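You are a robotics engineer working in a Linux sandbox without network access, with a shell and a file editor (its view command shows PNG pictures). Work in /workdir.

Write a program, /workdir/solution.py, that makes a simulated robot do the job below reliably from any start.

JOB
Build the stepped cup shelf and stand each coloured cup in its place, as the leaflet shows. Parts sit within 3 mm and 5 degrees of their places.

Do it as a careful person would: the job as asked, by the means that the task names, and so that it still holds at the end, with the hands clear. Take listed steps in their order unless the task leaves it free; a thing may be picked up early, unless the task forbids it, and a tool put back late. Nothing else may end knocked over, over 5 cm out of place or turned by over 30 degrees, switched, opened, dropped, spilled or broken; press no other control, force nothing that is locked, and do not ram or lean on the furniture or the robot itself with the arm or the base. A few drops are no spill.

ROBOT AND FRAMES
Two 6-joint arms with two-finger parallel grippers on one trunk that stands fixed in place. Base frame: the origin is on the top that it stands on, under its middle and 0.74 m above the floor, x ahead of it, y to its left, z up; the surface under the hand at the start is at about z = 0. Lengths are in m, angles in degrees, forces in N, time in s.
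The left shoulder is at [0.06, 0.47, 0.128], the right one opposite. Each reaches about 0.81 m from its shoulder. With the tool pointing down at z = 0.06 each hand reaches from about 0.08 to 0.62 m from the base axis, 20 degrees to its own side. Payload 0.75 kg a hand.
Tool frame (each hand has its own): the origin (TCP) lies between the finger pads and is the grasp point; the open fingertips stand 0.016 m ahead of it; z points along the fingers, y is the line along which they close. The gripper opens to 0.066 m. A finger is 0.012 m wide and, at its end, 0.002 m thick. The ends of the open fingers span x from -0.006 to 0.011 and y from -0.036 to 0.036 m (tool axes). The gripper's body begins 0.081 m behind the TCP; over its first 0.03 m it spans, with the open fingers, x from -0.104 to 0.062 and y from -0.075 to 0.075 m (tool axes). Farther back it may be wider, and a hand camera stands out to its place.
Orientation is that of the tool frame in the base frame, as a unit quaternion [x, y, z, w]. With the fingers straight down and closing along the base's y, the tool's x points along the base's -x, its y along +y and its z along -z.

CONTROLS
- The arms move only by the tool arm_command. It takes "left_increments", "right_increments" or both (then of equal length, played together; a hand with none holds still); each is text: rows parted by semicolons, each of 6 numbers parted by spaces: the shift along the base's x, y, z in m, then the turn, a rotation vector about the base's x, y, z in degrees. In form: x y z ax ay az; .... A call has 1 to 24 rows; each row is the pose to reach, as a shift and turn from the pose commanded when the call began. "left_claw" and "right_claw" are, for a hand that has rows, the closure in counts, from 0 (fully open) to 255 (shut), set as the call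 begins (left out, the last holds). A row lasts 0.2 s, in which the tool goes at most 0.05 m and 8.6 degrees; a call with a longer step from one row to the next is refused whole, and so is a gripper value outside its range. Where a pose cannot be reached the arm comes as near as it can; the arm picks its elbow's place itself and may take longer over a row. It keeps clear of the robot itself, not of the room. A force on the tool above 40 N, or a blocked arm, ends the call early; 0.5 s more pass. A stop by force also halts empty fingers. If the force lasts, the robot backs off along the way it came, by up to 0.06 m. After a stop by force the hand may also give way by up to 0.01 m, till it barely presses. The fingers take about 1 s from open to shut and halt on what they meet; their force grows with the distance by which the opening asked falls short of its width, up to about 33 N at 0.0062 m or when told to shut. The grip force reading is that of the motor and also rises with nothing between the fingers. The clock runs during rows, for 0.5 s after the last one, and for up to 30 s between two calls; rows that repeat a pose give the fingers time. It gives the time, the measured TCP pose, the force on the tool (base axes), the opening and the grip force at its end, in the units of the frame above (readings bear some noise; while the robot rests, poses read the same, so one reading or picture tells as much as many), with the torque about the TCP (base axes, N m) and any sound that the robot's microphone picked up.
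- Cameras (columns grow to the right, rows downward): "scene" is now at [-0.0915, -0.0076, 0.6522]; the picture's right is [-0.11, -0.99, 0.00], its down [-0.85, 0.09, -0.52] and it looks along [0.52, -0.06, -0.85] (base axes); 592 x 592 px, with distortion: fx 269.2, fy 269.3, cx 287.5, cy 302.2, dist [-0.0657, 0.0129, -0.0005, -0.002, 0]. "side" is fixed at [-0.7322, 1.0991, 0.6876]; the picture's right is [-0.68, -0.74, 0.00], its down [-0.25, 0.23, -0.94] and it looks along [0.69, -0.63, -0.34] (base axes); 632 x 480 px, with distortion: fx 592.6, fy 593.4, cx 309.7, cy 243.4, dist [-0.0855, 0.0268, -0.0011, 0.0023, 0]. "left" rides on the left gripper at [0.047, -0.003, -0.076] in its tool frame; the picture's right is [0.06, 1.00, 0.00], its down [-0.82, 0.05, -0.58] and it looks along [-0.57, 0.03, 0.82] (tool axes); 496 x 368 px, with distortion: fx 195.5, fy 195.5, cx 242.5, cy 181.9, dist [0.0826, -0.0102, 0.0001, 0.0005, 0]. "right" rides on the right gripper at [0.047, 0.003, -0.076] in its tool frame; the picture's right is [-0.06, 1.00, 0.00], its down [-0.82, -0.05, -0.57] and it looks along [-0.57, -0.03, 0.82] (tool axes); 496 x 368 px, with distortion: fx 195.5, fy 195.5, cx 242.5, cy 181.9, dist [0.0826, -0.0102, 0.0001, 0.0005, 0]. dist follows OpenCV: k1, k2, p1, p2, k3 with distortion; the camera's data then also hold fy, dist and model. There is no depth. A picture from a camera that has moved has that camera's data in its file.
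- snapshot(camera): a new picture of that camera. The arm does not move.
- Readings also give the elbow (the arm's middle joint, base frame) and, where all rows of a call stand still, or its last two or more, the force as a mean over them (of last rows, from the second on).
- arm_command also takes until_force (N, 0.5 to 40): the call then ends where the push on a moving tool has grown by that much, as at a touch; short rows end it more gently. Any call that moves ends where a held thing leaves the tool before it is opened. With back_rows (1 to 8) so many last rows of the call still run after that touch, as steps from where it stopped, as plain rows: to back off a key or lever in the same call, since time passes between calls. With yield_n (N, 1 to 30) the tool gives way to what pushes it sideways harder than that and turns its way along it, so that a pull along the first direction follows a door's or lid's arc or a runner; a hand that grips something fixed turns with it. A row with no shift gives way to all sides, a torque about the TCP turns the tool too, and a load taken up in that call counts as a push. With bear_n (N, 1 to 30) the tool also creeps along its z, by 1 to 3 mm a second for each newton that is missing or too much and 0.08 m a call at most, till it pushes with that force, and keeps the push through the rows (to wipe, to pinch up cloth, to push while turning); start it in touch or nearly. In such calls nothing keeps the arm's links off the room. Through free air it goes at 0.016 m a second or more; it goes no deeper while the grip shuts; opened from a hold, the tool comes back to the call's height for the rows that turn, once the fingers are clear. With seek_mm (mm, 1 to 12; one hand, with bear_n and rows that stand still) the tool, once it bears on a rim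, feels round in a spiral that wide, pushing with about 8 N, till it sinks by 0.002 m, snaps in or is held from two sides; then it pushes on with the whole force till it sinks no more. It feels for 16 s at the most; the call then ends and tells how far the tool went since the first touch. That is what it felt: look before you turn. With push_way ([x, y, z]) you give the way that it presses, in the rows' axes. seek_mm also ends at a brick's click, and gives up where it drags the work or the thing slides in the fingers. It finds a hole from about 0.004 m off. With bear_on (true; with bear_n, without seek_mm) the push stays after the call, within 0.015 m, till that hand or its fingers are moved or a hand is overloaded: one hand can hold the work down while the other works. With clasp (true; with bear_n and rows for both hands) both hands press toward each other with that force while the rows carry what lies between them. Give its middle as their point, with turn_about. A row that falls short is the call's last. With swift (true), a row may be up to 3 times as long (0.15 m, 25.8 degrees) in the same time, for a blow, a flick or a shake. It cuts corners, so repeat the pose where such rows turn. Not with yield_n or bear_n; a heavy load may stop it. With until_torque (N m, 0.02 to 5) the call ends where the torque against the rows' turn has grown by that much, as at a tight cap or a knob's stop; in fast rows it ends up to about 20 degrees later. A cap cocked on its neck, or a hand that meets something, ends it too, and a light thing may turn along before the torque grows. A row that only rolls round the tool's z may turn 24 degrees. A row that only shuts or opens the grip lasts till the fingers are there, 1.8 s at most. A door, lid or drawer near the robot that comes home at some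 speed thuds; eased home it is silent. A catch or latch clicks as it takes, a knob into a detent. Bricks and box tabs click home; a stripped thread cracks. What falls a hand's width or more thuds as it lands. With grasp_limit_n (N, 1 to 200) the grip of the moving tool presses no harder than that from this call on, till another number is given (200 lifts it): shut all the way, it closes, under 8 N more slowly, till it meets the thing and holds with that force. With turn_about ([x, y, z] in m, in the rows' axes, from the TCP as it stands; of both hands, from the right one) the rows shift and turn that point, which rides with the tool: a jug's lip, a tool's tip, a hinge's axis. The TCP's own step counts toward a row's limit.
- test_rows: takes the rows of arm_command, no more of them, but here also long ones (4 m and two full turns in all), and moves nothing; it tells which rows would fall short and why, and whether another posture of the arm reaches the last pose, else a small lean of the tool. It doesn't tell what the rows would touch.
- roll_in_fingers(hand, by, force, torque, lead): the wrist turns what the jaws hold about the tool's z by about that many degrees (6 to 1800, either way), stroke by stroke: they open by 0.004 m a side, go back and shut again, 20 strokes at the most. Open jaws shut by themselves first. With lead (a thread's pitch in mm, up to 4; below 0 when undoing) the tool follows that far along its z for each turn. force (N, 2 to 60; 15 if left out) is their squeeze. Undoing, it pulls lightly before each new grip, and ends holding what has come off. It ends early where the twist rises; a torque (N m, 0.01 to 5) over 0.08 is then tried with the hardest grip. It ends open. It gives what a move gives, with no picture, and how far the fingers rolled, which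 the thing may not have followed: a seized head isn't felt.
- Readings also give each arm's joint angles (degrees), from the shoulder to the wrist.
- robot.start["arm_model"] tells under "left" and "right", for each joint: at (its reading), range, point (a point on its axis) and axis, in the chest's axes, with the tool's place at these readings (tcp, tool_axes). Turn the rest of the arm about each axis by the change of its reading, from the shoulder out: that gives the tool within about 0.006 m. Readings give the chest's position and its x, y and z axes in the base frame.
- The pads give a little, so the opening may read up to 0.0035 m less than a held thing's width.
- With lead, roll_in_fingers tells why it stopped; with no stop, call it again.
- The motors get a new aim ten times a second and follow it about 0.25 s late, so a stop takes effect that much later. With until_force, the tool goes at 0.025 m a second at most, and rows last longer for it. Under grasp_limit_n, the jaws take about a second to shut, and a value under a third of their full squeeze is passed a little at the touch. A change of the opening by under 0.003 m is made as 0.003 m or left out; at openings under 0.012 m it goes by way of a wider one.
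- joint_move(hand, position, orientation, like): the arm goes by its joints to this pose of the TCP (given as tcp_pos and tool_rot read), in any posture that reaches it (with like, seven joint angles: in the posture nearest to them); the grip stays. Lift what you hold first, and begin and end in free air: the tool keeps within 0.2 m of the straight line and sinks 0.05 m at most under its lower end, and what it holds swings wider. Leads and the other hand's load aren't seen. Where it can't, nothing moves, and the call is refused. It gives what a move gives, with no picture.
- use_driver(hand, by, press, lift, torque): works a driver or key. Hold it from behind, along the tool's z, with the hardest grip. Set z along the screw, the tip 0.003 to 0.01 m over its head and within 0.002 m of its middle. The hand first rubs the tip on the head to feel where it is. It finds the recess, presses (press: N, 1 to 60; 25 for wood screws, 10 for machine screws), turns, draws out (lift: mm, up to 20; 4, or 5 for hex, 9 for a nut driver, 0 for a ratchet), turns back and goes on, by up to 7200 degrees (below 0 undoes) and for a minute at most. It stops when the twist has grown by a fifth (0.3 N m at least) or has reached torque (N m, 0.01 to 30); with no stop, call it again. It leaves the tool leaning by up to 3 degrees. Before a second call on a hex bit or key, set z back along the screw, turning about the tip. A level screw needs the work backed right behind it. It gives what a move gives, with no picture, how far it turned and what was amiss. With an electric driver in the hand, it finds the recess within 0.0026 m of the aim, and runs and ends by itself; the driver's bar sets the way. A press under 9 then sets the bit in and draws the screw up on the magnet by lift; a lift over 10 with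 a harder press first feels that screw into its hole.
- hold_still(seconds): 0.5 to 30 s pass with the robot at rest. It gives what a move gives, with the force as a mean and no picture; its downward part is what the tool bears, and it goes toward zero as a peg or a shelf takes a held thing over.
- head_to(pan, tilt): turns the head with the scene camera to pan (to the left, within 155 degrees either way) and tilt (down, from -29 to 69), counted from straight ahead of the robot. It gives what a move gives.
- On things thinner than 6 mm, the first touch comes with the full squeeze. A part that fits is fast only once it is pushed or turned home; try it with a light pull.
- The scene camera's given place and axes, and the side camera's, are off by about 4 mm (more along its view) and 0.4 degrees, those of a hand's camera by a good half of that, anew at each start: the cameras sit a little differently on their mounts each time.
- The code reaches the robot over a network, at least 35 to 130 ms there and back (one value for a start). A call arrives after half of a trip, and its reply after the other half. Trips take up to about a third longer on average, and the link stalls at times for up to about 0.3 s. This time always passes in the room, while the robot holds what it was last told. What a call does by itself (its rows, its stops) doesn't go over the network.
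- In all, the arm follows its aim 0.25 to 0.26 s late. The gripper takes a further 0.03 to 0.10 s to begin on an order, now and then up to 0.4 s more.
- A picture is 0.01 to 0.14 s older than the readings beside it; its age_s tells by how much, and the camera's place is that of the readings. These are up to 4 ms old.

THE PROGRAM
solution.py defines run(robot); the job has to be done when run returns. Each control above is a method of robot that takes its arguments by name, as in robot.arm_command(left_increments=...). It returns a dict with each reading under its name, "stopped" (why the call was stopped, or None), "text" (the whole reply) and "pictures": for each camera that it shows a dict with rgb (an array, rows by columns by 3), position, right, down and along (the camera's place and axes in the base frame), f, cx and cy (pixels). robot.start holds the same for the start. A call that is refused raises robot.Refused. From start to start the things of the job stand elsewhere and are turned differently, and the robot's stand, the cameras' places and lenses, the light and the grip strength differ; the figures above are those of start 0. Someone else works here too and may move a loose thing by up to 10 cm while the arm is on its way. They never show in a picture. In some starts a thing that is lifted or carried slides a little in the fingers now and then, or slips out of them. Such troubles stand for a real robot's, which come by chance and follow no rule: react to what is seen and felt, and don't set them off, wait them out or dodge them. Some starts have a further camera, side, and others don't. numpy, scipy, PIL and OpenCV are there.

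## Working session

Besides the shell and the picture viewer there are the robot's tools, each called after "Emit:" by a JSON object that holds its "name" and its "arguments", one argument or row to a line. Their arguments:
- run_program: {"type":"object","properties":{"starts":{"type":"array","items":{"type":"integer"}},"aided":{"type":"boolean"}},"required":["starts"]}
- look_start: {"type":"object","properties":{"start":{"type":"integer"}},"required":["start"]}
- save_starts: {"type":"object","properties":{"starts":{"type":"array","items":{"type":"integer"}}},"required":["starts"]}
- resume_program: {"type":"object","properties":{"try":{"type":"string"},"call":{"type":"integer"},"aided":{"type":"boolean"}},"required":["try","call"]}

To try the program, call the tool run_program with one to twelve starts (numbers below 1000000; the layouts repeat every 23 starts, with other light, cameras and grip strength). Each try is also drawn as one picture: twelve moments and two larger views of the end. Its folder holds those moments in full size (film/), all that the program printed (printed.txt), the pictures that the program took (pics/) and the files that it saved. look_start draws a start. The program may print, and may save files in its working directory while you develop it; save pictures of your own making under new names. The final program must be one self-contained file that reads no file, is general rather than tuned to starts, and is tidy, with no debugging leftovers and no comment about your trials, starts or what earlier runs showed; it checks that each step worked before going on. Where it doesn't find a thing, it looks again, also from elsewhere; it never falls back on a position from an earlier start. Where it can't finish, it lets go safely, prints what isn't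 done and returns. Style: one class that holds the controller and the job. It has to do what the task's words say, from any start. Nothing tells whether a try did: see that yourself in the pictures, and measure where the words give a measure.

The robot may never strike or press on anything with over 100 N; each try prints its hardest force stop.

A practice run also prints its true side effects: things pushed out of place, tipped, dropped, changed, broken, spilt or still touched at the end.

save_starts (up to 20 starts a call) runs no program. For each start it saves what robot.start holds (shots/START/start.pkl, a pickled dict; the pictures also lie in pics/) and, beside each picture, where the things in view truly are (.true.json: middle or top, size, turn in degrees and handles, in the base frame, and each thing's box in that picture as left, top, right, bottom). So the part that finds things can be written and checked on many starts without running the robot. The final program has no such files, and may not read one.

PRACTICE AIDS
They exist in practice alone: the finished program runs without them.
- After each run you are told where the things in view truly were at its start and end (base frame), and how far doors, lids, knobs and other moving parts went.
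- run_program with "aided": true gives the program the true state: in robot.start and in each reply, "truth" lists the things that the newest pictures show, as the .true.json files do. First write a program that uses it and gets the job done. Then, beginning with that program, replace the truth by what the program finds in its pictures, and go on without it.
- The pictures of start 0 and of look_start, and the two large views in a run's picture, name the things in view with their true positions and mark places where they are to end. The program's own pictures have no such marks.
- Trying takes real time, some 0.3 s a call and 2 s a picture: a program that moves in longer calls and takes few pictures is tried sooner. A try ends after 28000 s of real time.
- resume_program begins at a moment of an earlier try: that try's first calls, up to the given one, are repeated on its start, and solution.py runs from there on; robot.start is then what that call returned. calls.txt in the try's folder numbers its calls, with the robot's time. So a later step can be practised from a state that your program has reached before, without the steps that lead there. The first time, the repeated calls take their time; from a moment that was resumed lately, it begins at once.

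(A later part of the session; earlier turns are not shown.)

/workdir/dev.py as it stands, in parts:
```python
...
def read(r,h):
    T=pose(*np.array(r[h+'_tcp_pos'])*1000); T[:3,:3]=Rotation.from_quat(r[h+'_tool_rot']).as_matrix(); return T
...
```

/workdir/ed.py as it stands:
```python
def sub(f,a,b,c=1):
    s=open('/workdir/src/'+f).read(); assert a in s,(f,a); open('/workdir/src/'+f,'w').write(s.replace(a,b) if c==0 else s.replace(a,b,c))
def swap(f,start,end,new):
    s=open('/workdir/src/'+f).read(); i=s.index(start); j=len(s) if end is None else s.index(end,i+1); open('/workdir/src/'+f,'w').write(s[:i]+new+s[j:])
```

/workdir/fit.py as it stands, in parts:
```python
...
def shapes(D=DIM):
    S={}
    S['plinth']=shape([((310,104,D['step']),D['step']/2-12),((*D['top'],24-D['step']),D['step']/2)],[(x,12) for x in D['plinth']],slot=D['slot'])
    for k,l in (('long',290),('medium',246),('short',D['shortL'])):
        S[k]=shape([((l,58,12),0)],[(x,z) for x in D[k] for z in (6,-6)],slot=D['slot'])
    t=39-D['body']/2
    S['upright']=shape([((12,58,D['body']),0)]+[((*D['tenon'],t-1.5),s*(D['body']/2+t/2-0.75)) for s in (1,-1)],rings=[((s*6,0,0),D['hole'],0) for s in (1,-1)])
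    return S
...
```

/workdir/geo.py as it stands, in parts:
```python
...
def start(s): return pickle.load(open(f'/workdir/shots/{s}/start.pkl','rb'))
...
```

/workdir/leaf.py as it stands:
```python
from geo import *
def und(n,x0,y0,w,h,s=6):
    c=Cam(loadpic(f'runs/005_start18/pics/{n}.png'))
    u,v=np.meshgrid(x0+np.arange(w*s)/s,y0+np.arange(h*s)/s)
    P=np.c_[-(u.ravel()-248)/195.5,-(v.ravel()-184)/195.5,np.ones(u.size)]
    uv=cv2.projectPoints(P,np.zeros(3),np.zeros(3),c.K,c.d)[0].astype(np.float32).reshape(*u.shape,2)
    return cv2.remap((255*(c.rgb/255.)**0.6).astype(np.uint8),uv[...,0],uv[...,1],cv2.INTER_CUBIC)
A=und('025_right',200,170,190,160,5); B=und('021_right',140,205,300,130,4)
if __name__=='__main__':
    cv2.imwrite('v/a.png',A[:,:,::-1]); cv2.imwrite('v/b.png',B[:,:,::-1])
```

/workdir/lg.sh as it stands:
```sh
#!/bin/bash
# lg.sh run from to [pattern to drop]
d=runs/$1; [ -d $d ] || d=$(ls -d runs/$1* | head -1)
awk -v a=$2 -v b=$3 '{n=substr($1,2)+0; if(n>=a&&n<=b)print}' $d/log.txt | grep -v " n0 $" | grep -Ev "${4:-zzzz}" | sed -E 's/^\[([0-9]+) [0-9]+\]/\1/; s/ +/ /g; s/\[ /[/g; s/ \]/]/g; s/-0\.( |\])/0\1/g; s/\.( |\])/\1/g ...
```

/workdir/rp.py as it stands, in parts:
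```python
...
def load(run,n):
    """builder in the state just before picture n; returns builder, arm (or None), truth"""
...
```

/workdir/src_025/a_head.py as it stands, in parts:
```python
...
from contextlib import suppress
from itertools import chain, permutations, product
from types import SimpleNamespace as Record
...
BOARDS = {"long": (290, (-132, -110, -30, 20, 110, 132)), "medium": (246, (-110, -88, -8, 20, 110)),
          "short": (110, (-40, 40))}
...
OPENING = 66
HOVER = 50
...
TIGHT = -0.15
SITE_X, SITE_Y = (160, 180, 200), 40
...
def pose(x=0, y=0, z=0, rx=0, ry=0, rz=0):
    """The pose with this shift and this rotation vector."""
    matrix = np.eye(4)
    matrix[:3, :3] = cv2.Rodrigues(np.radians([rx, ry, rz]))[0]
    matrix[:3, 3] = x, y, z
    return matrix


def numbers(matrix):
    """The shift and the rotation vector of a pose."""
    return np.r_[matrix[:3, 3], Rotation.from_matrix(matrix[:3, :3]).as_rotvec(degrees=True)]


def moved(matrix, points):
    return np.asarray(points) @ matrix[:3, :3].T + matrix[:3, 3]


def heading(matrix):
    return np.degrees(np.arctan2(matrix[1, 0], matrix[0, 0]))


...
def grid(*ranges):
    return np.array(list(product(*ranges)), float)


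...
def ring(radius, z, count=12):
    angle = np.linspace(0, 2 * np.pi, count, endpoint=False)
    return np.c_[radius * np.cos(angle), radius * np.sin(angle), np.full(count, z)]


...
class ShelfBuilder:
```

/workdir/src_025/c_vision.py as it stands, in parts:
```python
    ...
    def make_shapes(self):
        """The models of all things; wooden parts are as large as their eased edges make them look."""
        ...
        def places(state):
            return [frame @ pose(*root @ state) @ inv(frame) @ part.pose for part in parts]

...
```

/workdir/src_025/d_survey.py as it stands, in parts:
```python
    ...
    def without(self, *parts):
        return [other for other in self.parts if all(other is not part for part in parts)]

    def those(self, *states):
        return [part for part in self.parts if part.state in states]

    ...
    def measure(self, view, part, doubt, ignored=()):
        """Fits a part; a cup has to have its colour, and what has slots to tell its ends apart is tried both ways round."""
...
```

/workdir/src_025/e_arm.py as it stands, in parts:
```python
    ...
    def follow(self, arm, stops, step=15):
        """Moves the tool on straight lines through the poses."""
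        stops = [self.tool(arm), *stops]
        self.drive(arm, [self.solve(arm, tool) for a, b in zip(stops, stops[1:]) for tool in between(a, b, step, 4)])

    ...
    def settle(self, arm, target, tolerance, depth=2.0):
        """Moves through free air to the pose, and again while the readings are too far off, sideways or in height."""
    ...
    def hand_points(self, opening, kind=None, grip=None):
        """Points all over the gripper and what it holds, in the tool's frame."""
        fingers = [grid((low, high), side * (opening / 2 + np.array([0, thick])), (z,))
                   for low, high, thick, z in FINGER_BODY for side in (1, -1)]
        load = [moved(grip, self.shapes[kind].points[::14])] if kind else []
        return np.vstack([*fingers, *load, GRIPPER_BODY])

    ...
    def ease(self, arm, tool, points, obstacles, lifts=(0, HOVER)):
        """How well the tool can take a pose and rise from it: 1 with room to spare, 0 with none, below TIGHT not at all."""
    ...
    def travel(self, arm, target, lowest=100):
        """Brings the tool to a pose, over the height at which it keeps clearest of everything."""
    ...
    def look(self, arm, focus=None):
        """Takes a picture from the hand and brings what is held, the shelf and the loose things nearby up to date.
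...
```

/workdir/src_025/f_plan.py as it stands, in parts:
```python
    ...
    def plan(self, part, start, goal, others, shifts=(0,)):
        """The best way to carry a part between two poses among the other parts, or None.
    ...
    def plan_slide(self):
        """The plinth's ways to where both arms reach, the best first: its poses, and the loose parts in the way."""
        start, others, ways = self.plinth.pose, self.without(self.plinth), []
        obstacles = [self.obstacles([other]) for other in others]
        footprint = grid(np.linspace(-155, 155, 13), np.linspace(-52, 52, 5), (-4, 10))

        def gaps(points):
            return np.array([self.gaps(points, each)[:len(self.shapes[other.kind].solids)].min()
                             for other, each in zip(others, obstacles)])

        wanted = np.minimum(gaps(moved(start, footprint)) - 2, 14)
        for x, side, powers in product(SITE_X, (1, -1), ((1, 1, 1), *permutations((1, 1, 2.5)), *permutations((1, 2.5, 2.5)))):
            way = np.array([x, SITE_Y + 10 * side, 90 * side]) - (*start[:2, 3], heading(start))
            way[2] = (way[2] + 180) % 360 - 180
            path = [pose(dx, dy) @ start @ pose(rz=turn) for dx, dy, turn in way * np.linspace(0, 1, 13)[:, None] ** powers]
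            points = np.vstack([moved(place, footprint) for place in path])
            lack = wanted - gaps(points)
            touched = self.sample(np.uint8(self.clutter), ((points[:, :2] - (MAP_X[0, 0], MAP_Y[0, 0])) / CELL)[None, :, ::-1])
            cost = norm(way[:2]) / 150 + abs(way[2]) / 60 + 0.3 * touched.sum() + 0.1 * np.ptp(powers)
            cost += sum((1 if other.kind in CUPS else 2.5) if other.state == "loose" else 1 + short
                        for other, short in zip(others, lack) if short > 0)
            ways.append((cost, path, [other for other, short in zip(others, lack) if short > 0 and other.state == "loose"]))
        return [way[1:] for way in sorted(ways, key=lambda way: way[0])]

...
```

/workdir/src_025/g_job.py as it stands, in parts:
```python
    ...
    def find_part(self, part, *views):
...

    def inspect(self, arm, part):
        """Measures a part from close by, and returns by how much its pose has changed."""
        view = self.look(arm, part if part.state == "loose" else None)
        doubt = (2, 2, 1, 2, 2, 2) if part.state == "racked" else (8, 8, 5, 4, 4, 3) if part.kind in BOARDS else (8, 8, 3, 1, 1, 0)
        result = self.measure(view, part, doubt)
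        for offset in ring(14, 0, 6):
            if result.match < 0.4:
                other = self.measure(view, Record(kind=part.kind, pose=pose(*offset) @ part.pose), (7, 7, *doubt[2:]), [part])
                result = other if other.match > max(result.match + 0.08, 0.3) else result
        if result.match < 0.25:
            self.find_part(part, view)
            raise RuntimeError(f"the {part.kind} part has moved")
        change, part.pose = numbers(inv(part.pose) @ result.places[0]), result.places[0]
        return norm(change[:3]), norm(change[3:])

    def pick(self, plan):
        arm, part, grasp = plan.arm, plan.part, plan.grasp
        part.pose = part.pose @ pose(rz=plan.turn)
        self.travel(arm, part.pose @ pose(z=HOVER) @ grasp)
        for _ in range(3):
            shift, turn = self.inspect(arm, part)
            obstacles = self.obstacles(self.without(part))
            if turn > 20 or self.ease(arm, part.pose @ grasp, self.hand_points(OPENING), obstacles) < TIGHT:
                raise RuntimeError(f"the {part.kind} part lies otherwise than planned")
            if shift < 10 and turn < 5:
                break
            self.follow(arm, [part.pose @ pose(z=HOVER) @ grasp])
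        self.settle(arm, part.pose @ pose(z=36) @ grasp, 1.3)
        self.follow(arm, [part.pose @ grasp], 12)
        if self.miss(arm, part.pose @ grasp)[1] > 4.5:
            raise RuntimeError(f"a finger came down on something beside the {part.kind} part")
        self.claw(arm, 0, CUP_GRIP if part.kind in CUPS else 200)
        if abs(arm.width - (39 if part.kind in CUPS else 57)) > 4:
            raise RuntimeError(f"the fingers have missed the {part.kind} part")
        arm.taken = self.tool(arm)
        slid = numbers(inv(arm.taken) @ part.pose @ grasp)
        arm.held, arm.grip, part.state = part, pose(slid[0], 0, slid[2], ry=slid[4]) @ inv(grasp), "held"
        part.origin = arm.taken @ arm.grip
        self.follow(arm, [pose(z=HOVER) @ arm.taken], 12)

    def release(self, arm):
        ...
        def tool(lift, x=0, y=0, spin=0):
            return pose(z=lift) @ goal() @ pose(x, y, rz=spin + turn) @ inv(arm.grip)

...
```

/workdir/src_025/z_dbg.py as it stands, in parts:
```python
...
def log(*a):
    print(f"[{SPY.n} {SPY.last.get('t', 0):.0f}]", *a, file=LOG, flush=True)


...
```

View /workdir/runs/026_start56/film.png

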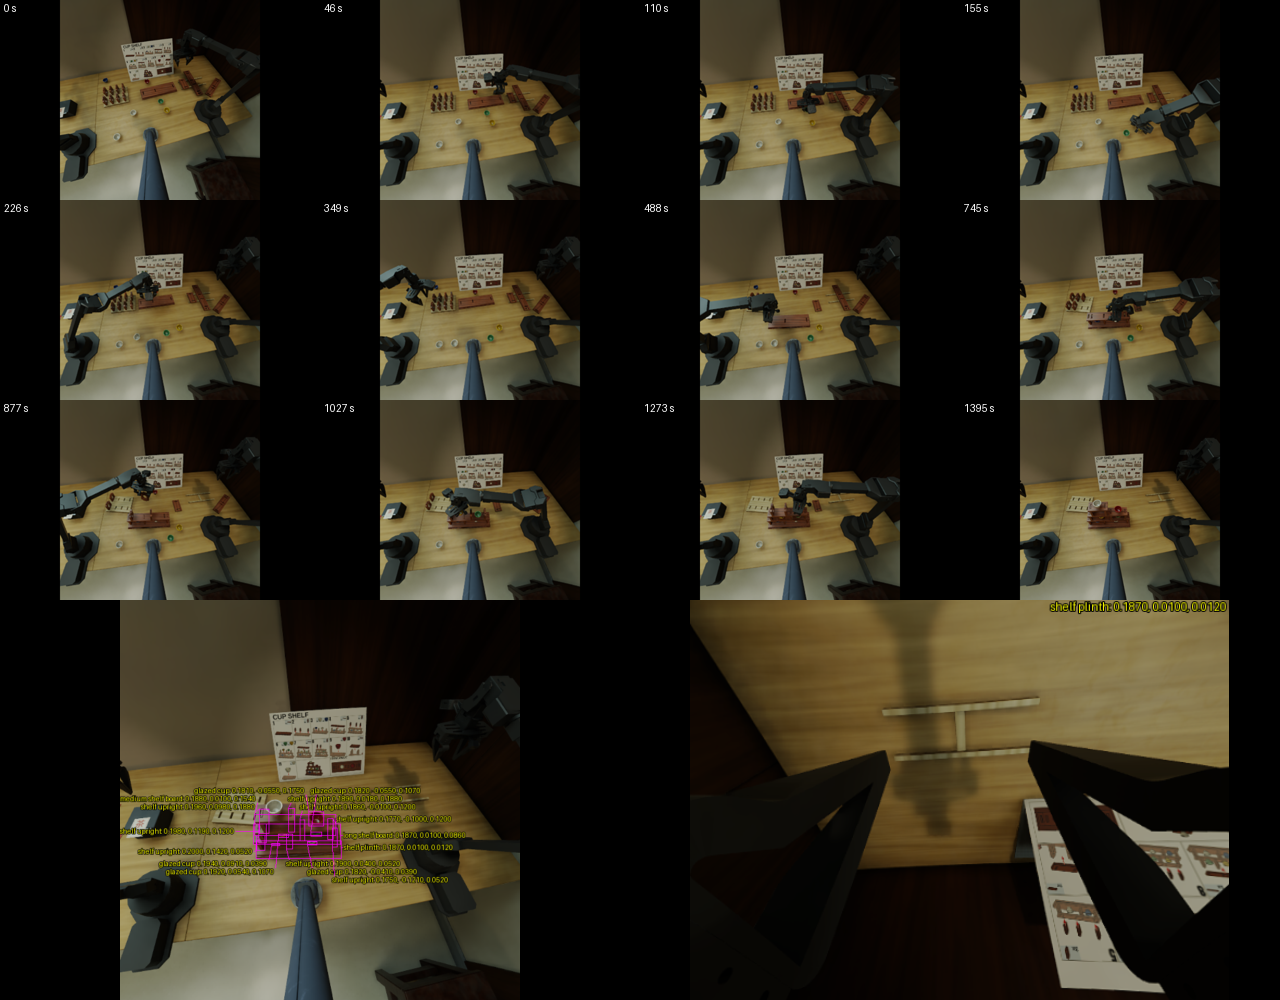

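```bash
cd /workdir; ./lg.sh 026_start46 398 425 "fit |measure|plinth true|settle" | cut -c1-130; echo; ./lg.sh 026_start57 500 520 "fit |measure|plinth true|settle" | cut -c1-130; grep -h "STOP" runs/02[56]*/log.txt | cut -c1-200
```

```text
399 travel left [511.2 281 109.1] room 20
400 look left shelf False d5 off [-0.6 0.4 -0.1 2.4 -1 -0.5 0.5 -0.5 -0.6 -0.1 0.2 -0.1] w65.9
402 follow 1 miss [2 0.8] F [0.1 -0.2 1.7]
403 claw (0, 200) w56.9 f 30.9
404 RECOVER
405 claw (66,) w65.9 f 0.1
406 follow 1 miss [2.5 0.6] F [-0.3 -1.3 -3.6]
406 ===== build_in 12 cpu 68
406 PICK upright left lean 0 cost 0.13 [511.5 283 41.8]
408 travel left [280 480 300] room 62
411 travel left [511.3 285.2 107.8] room 21
412 look left shelf False d5 off [-0.6 0.4 -0.1 2.4 -1 -0.5 0.5 -0.5 -0.6 -0.1 0.2 -0.1] w65.9
415 follow 1 miss [0.7 1.7] F [1 -0.2 1.8]
416 claw (0, 200) w56.9 f 30.8
417 follow 1 miss [0.4 0.9] F [0 -0.4 -4.1]
417 PUT upright 
419 travel left [158.1 107.5 251.3] room 24
421 look left shelf True d7 off [-0.6 0.4 -0.1 2.4 -1 -0.5 0.5 -0.7 -0.4 -0.1 0.2 -0.1] w56.9
421 held true-est [0.3 -3.9 0.3] yaw 100/-79.7 tilt 0/0.7
423 look left shelf True d9 off [-0.6 0.4 -0.1 2.4 -1 -0.4 0.5 -0.8 -0.8 -0.2 0.2 -0.1] w56.9
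423 held true-est [0.6 -3.9 -0.8] yaw 100/-79.9 tilt 1/0.1

500 travel right [223.7 -279.6 71.4] room 31
501 look right shelf False d2 off [0.5 0.1 0.1 -2.7 0.1 2.2 1.6 0.7 0.1 -0.3 -0.5 0] w66.0
504 follow 1 miss [1 -2] F [-2.7 0 7.9]
505 claw (0, 200) w57.0 f 33.5
506 RECOVER
507 claw (66,) w65.7 f 0.0
508 follow 1 miss [1.5 2.5] F [0.2 0.4 -2.6]
508 ===== build_in 15 cpu 103
510 travel right [280 -480 300] room 91
513 travel right [178.4 -3.1 269.9] room 31
514 look right shelf True d4 off [0.5 0.1 0 -2.7 0.2 2.2 1.5 0.7 0.6 -0.3 -0.5 0] w65.7
514 PICK short right lean 20 cost 0.19 [222.6 -283.2 6]
516 travel right [223.1 -282.9 68.9] room 34
517 look right shelf False d4 off [0.5 0.1 0 -2.7 0.2 2.2 1.5 0.7 0.6 -0.3 -0.5 0] w65.7
[404 853] STOP arm_command stopped in row 8 (left hand): the held thing left the tool; the commanded pose is now the measured one None
[140 382] STOP arm_command stopped in row 4 (right hand): the held thing left the tool; the commanded pose is now the measured one None
[506 1112] STOP arm_command stopped in row 8 (right hand): the held thing left the tool; the commanded pose is now the measured one None
```

```bash
cd /workdir; cat > e1.py <<'E'
from ed import *
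swap('g_job.py','    def inspect(','        self.follow(arm, [part.pose @ grasp], 12)','''    def inspect(self, arm, part):
        """Measures a part from close by, and returns by how much it has shifted and turned."""
        def tried(place, doubt):
            return self.measure(view, Record(kind=part.kind, pose=place), doubt, [part])

        before, view = part.pose, self.look(arm, part if part.state == "loose" else None)
        doubt = (2, 2, 1, 2, 2, 2) if part.state == "racked" else (8, 8, 5, 4, 4, 3) if part.kind in BOARDS else (8, 8, 3, 1, 1, 0)
        result = tried(part.pose, doubt)
        for offset in ring(14, 0, 6):
            if result.match < 0.4:
                other = tried(pose(*offset) @ part.pose, (7, 7, *doubt[2:]))
                result = other if other.match > max(result.match + 0.08, 0.3) else result
        if part.kind in BOARDS and result.match > 0.25:
            # The long edges and some of the slots also match where the board lies far along from there.
            others = [tried(result.places[0] @ pose(x), (4, 4, 4, 3, 3, 2)) for x in range(-110, 111, 10) if x]
            result = max([result, *others], key=lambda other: other.score * (1.05 if other is result else 1))
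        if result.match < 0.25:
            self.find_part(part, view)
            raise RuntimeError(f"the {part.kind} part has moved")
        part.pose = result.places[0]
        change = numbers(inv(before) @ part.pose)
        return norm(change[:3]), norm(change[3:])

    def pick(self, plan):
        """Comes down over the part till a look shows it where the fingers are aimed, then grips and lifts it."""
        arm, part, grasp, close = plan.arm, plan.part, plan.grasp, False
        part.pose = part.pose @ pose(rz=plan.turn)
        self.travel(arm, part.pose @ pose(z=HOVER) @ grasp)
        for _ in range(6):
            shift, turn = self.inspect(arm, part)
            obstacles = self.obstacles(self.without(part))
            if turn > 20 or shift > 40 or self.ease(arm, part.pose @ grasp, self.hand_points(OPENING), obstacles) < TIGHT:
                raise RuntimeError(f"the {part.kind} part lies otherwise than planned")
            if close and shift < 3 and turn < 3:
                break
            rise, close = pose(z=14 * close) @ self.tool(arm), shift < 10 and turn < 5
            if close:
                self.settle(arm, part.pose @ pose(z=36) @ grasp, 1.3)
            else:
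                self.follow(arm, [rise, part.pose @ pose(z=HOVER) @ grasp])
        else:
            raise RuntimeError(f"the {part.kind} part is not seen clearly")
''')
swap('f_plan.py','        for x, side, powers in product(SITE_X','            points = np.vstack([moved(place, footprint)','''        paces = [powers for powers in product((1, 2.5, 7), repeat=3) if 1 in powers]
        for x, side, powers in product(SITE_X, (1, -1), paces):
            way = np.array([x, SITE_Y + 10 * side, 90 * side]) - (*start[:2, 3], heading(start))
            way[2] = (way[2] + 180) % 360 - 180
            curve = way * np.linspace(0, 1, 100)[:, None] ** powers
            length = np.cumsum(norm(np.diff(curve, axis=0, prepend=0) * (1, 1, 2.5), axis=1))
            stops = curve[np.searchsorted(length, np.linspace(0, 1, 13) * length[-1])]
            path = [pose(dx, dy) @ start @ pose(rz=turn) for dx, dy, turn in stops]
''')
sub('f_plan.py','0.1 * np.ptp(powers)','0.16 * np.log(max(powers))')
sub('a_head.py','import chain, permutations, product','import chain, product')
E
python3 e1.py && python3 mk.py && cat > t55.py <<'E'
from rp import *
import re
for d in sorted(glob.glob('runs/02[56]*')):
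    run=d[5:]; L=open(d+'/log.txt').read()
    ns=[int(m) for m in re.findall(r'\[(\d+) \d+\] ===== slide_plinth',L)]
    for n in ns[:1]+([90] if '56' in run else []):
        B=ShelfBuilder.__new__(ShelfBuilder); B.shapes=B.make_shapes(); B.__dict__.update(pickle.load(open(f'{d}/s{n:04d}.pkl','rb'))[0])
        B.robot=Record(test_rows=lambda **k:{'text':''})
        t0=time.time(); path,block=B.plan_slide()[0]; t0=time.time()-t0
        fp=grid(np.linspace(-155, 155, 13), np.linspace(-52, 52, 5), (-4, 10)); pts=np.vstack([moved(p,fp) for p in path])
        g={o.kind:B.gaps(pts,B.obstacles([o]))[:len(B.shapes[o.kind].solids)].min() for o in B.those('fixed')}
        print(run,n,'%.1fs'%t0,numbers(path[0])[[0,1,5]].round(),numbers(path[6])[[0,1,5]].round(),numbers(path[-1])[[0,1,5]].round(),[b.kind for b in block],'rack %.0f post %.0f leaf %.0f'%(g['rack'],g['post'],g['leaflet']))
E
export OMP_NUM_THREADS=1 OPENBLAS_NUM_THREADS=1; python3 t55.py
```

```text
025_start1 25 1.9s [320. -27. -91.] [259.   2. -91.] [200.  30. -90.] ['long', 'white'] rack 24 post 92 leaf 122
025_start17 25 1.5s [295.  46. -86.] [247.  38. -88.] [200.  30. -90.] ['blue'] rack 63 post 92 leaf 133
025_start19 25 1.8s [328. -24. 180.] [239.  28. 143.] [200.  50.  90.] ['green'] rack 71 post 44 leaf 29
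026_start46 25 1.8s [261. -45.   2.] [230.  -7. -44.] [200.  30. -90.] ['blue', 'white'] rack 126 post 28 leaf 91
026_start48 25 1.9s [345. -49. -90.] [272.  -9. -90.] [200.  30. -90.] ['short', 'blue', 'yellow'] rack 32 post 92 leaf 109
026_start49 25 1.9s [313.  16. -94.] [256.  23. -92.] [200.  30. -90.] ['short', 'blue'] rack 47 post 92 leaf 59
026_start50 25 1.6s [344. -26. -90.] [265. -14. -90.] [200.  30. -90.] ['blue', 'red', 'white'] rack 19 post 92 leaf 103
026_start51 25 2.1s [243. -87.  38.] [194. -64.  79.] [180.  50.  90.] ['blue'] rack 83 post 72 leaf 104
026_start52 24 1.6s [231.  -8. -13.] [216.  26. -49.] [200.  30. -90.] ['yellow', 'white'] rack 40 post 15 leaf 96
026_start53 25 1.6s [344. -52. -90.] [248. -47. -90.] [200.  30. -90.] ['long', 'red', 'white', 'white'] rack 25 post 92 leaf 100
026_start54 25 1.6s [ 284.   -4. -177.] [241.  23. 136.] [200.  50.  90.] ['long', 'yellow'] rack 25 post 48 leaf 48
026_start55 25 1.8s [ 295.  -43. -108.] [227. -24. -97.] [180.  30. -90.] [] rack 17 post 73 leaf 89
026_start56 25 1.6s [ 351. -149.  -88.] [250. -84. -89.] [200.  30. -90.] ['green', 'yellow', 'white'] rack 17 post 92 leaf 92
026_start56 90 1.8s [363. -70. -89.] [243. -65. -89.] [180.  30. -90.] [] rack 21 post 73 leaf 84
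026_start57 25 1.7s [171. -62.  92.] [176.  -5.  91.] [180.  50.  90.] ['green', 'yellow'] rack 34 post 63 leaf 228
026_start58 23 2.0s [ 188. -200.   88.] [184. -74.  89.] [180.  50.  90.] ['yellow'] rack 160 post 72 leaf 241
```

```bash
cd /workdir; cat leaf2.py | head -60; ls v | grep -i leaf
```

```text
from leaf import *
from scipy.optimize import minimize, least_squares
from scipy.ndimage import map_coordinates, gaussian_filter
# top view
src=np.array([(117,101),(1047,20),(59,500),(139,169),(1055,90),(1160,287),(115,387),(276,158),(629,126),(674,332),(271,372)],float)
dst=np.array([(-155,52),(155,52),(-155,-52),(-145,29),(145,29),(145,-29),(-145,-29),(-103,29),(7,29),(7,-29),(-103,-29)],float)
H,_=cv2.findHomography(src,dst); f=lambda p:cv2.perspectiveTransform(np.array(p,float).reshape(-1,1,2),H).reshape(-1,2)
print('res',(f(src)-dst).round(1).tolist())
def ridge(im,s): g=np.log(im.astype(float).mean(2)+10); return gaussian_filter(g,s)-gaussian_filter(g,3*s)
g=ridge(B,2); Hi=np.linalg.inv(H); a=np.linspace(0,2*np.pi,200)
for c in (-48,65):
  for r in (9.5,21):
    def cost(x):
        p=cv2.perspectiveTransform(np.c_[x[0]+x[2]*np.cos(a),x[1]+x[2]*np.sin(a)].reshape(-1,1,2),Hi).reshape(-1,2); return map_coordinates(g,p.T[::-1],order=1).mean()
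    print('top view',minimize(cost,[c,0,r],method='Nelder-Mead',options=dict(initial_simplex=np.array([c,0,r])+np.r_[np.zeros((1,3)),np.eye(3)*.5])).x)
# oblique view
z1,z2,z3=24+68,24+136,24+204
pts=[((-155,-52,0),(29,569)),((155,-52,0),(811,771)),((155,52,0),(902,649)),((150,-47,24),(783,685)),((150,47,24),(862,577)),((-150,-47,24),(54,517)),
((-145,-29,z1),(100,363)),((145,-29,z1),(756,459)),((145,29,z1),(796,400)),((145,-29,z1-12),(758,488)),((-123,-29,z2),(160,244)),((123,-29,z2),(668,286)),((123,29,z2),(707,236)),
((-103,-29,z3),(209,132)),((7,-29,z3),(407,139)),((7,29,z3),(438,99)),((-103,29,z3),(247,94)),((138,-29,24),(765,654)),((126,-29,24),(722,647)),((-24,-29,24),(322,556)),((-36,-29,24),(294,551))]
X=np.array([p[0] for p in pts],float); U=np.array([p[1] for p in pts],float)
def pr(P,X): h=np.c_[X,np.ones(len(X))]@np.r_[P,1].reshape(3,4).T; return h[:,:2]/h[:,2:]
M=[];b=[]
for x,u in zip(X,U): M+=[[*x,1,0,0,0,0,*(-u[0]*x)],[0,0,0,0,*x,1,*(-u[1]*x)]]; b+=list(u)
P=np.linalg.lstsq(np.array(M),np.array(b),rcond=None)[0]; print('res px',np.abs(pr(P,X)-U).mean(),(pr(P,X)-U).round().tolist())
g=ridge(A,2.5); im=A.copy()
for n,x,z in (('blue',-81,24),('white',51,24),('yellow',-45,z1),('green',65,z1),('top',-48,z3)):
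    def ring(p): return pr(P,np.c_[p[0]+p[2]*np.cos(a),p[1]+p[2]*np.sin(a),0*a+z+30.5])
    def cost(p): return map_coordinates(g,ring(p).T[::-1],order=1).mean()
    R=min((minimize(cost,[x+dx,dy,20.5],method='Nelder-Mead',options=dict(initial_simplex=np.array([x+dx,dy,20.5])+np.r_[np.zeros((1,3)),np.eye(3)])) for dx in (-3,0,3) for dy in (-5,0,5)),key=lambda r:r.fun)
    print(n,x,R.x)
```

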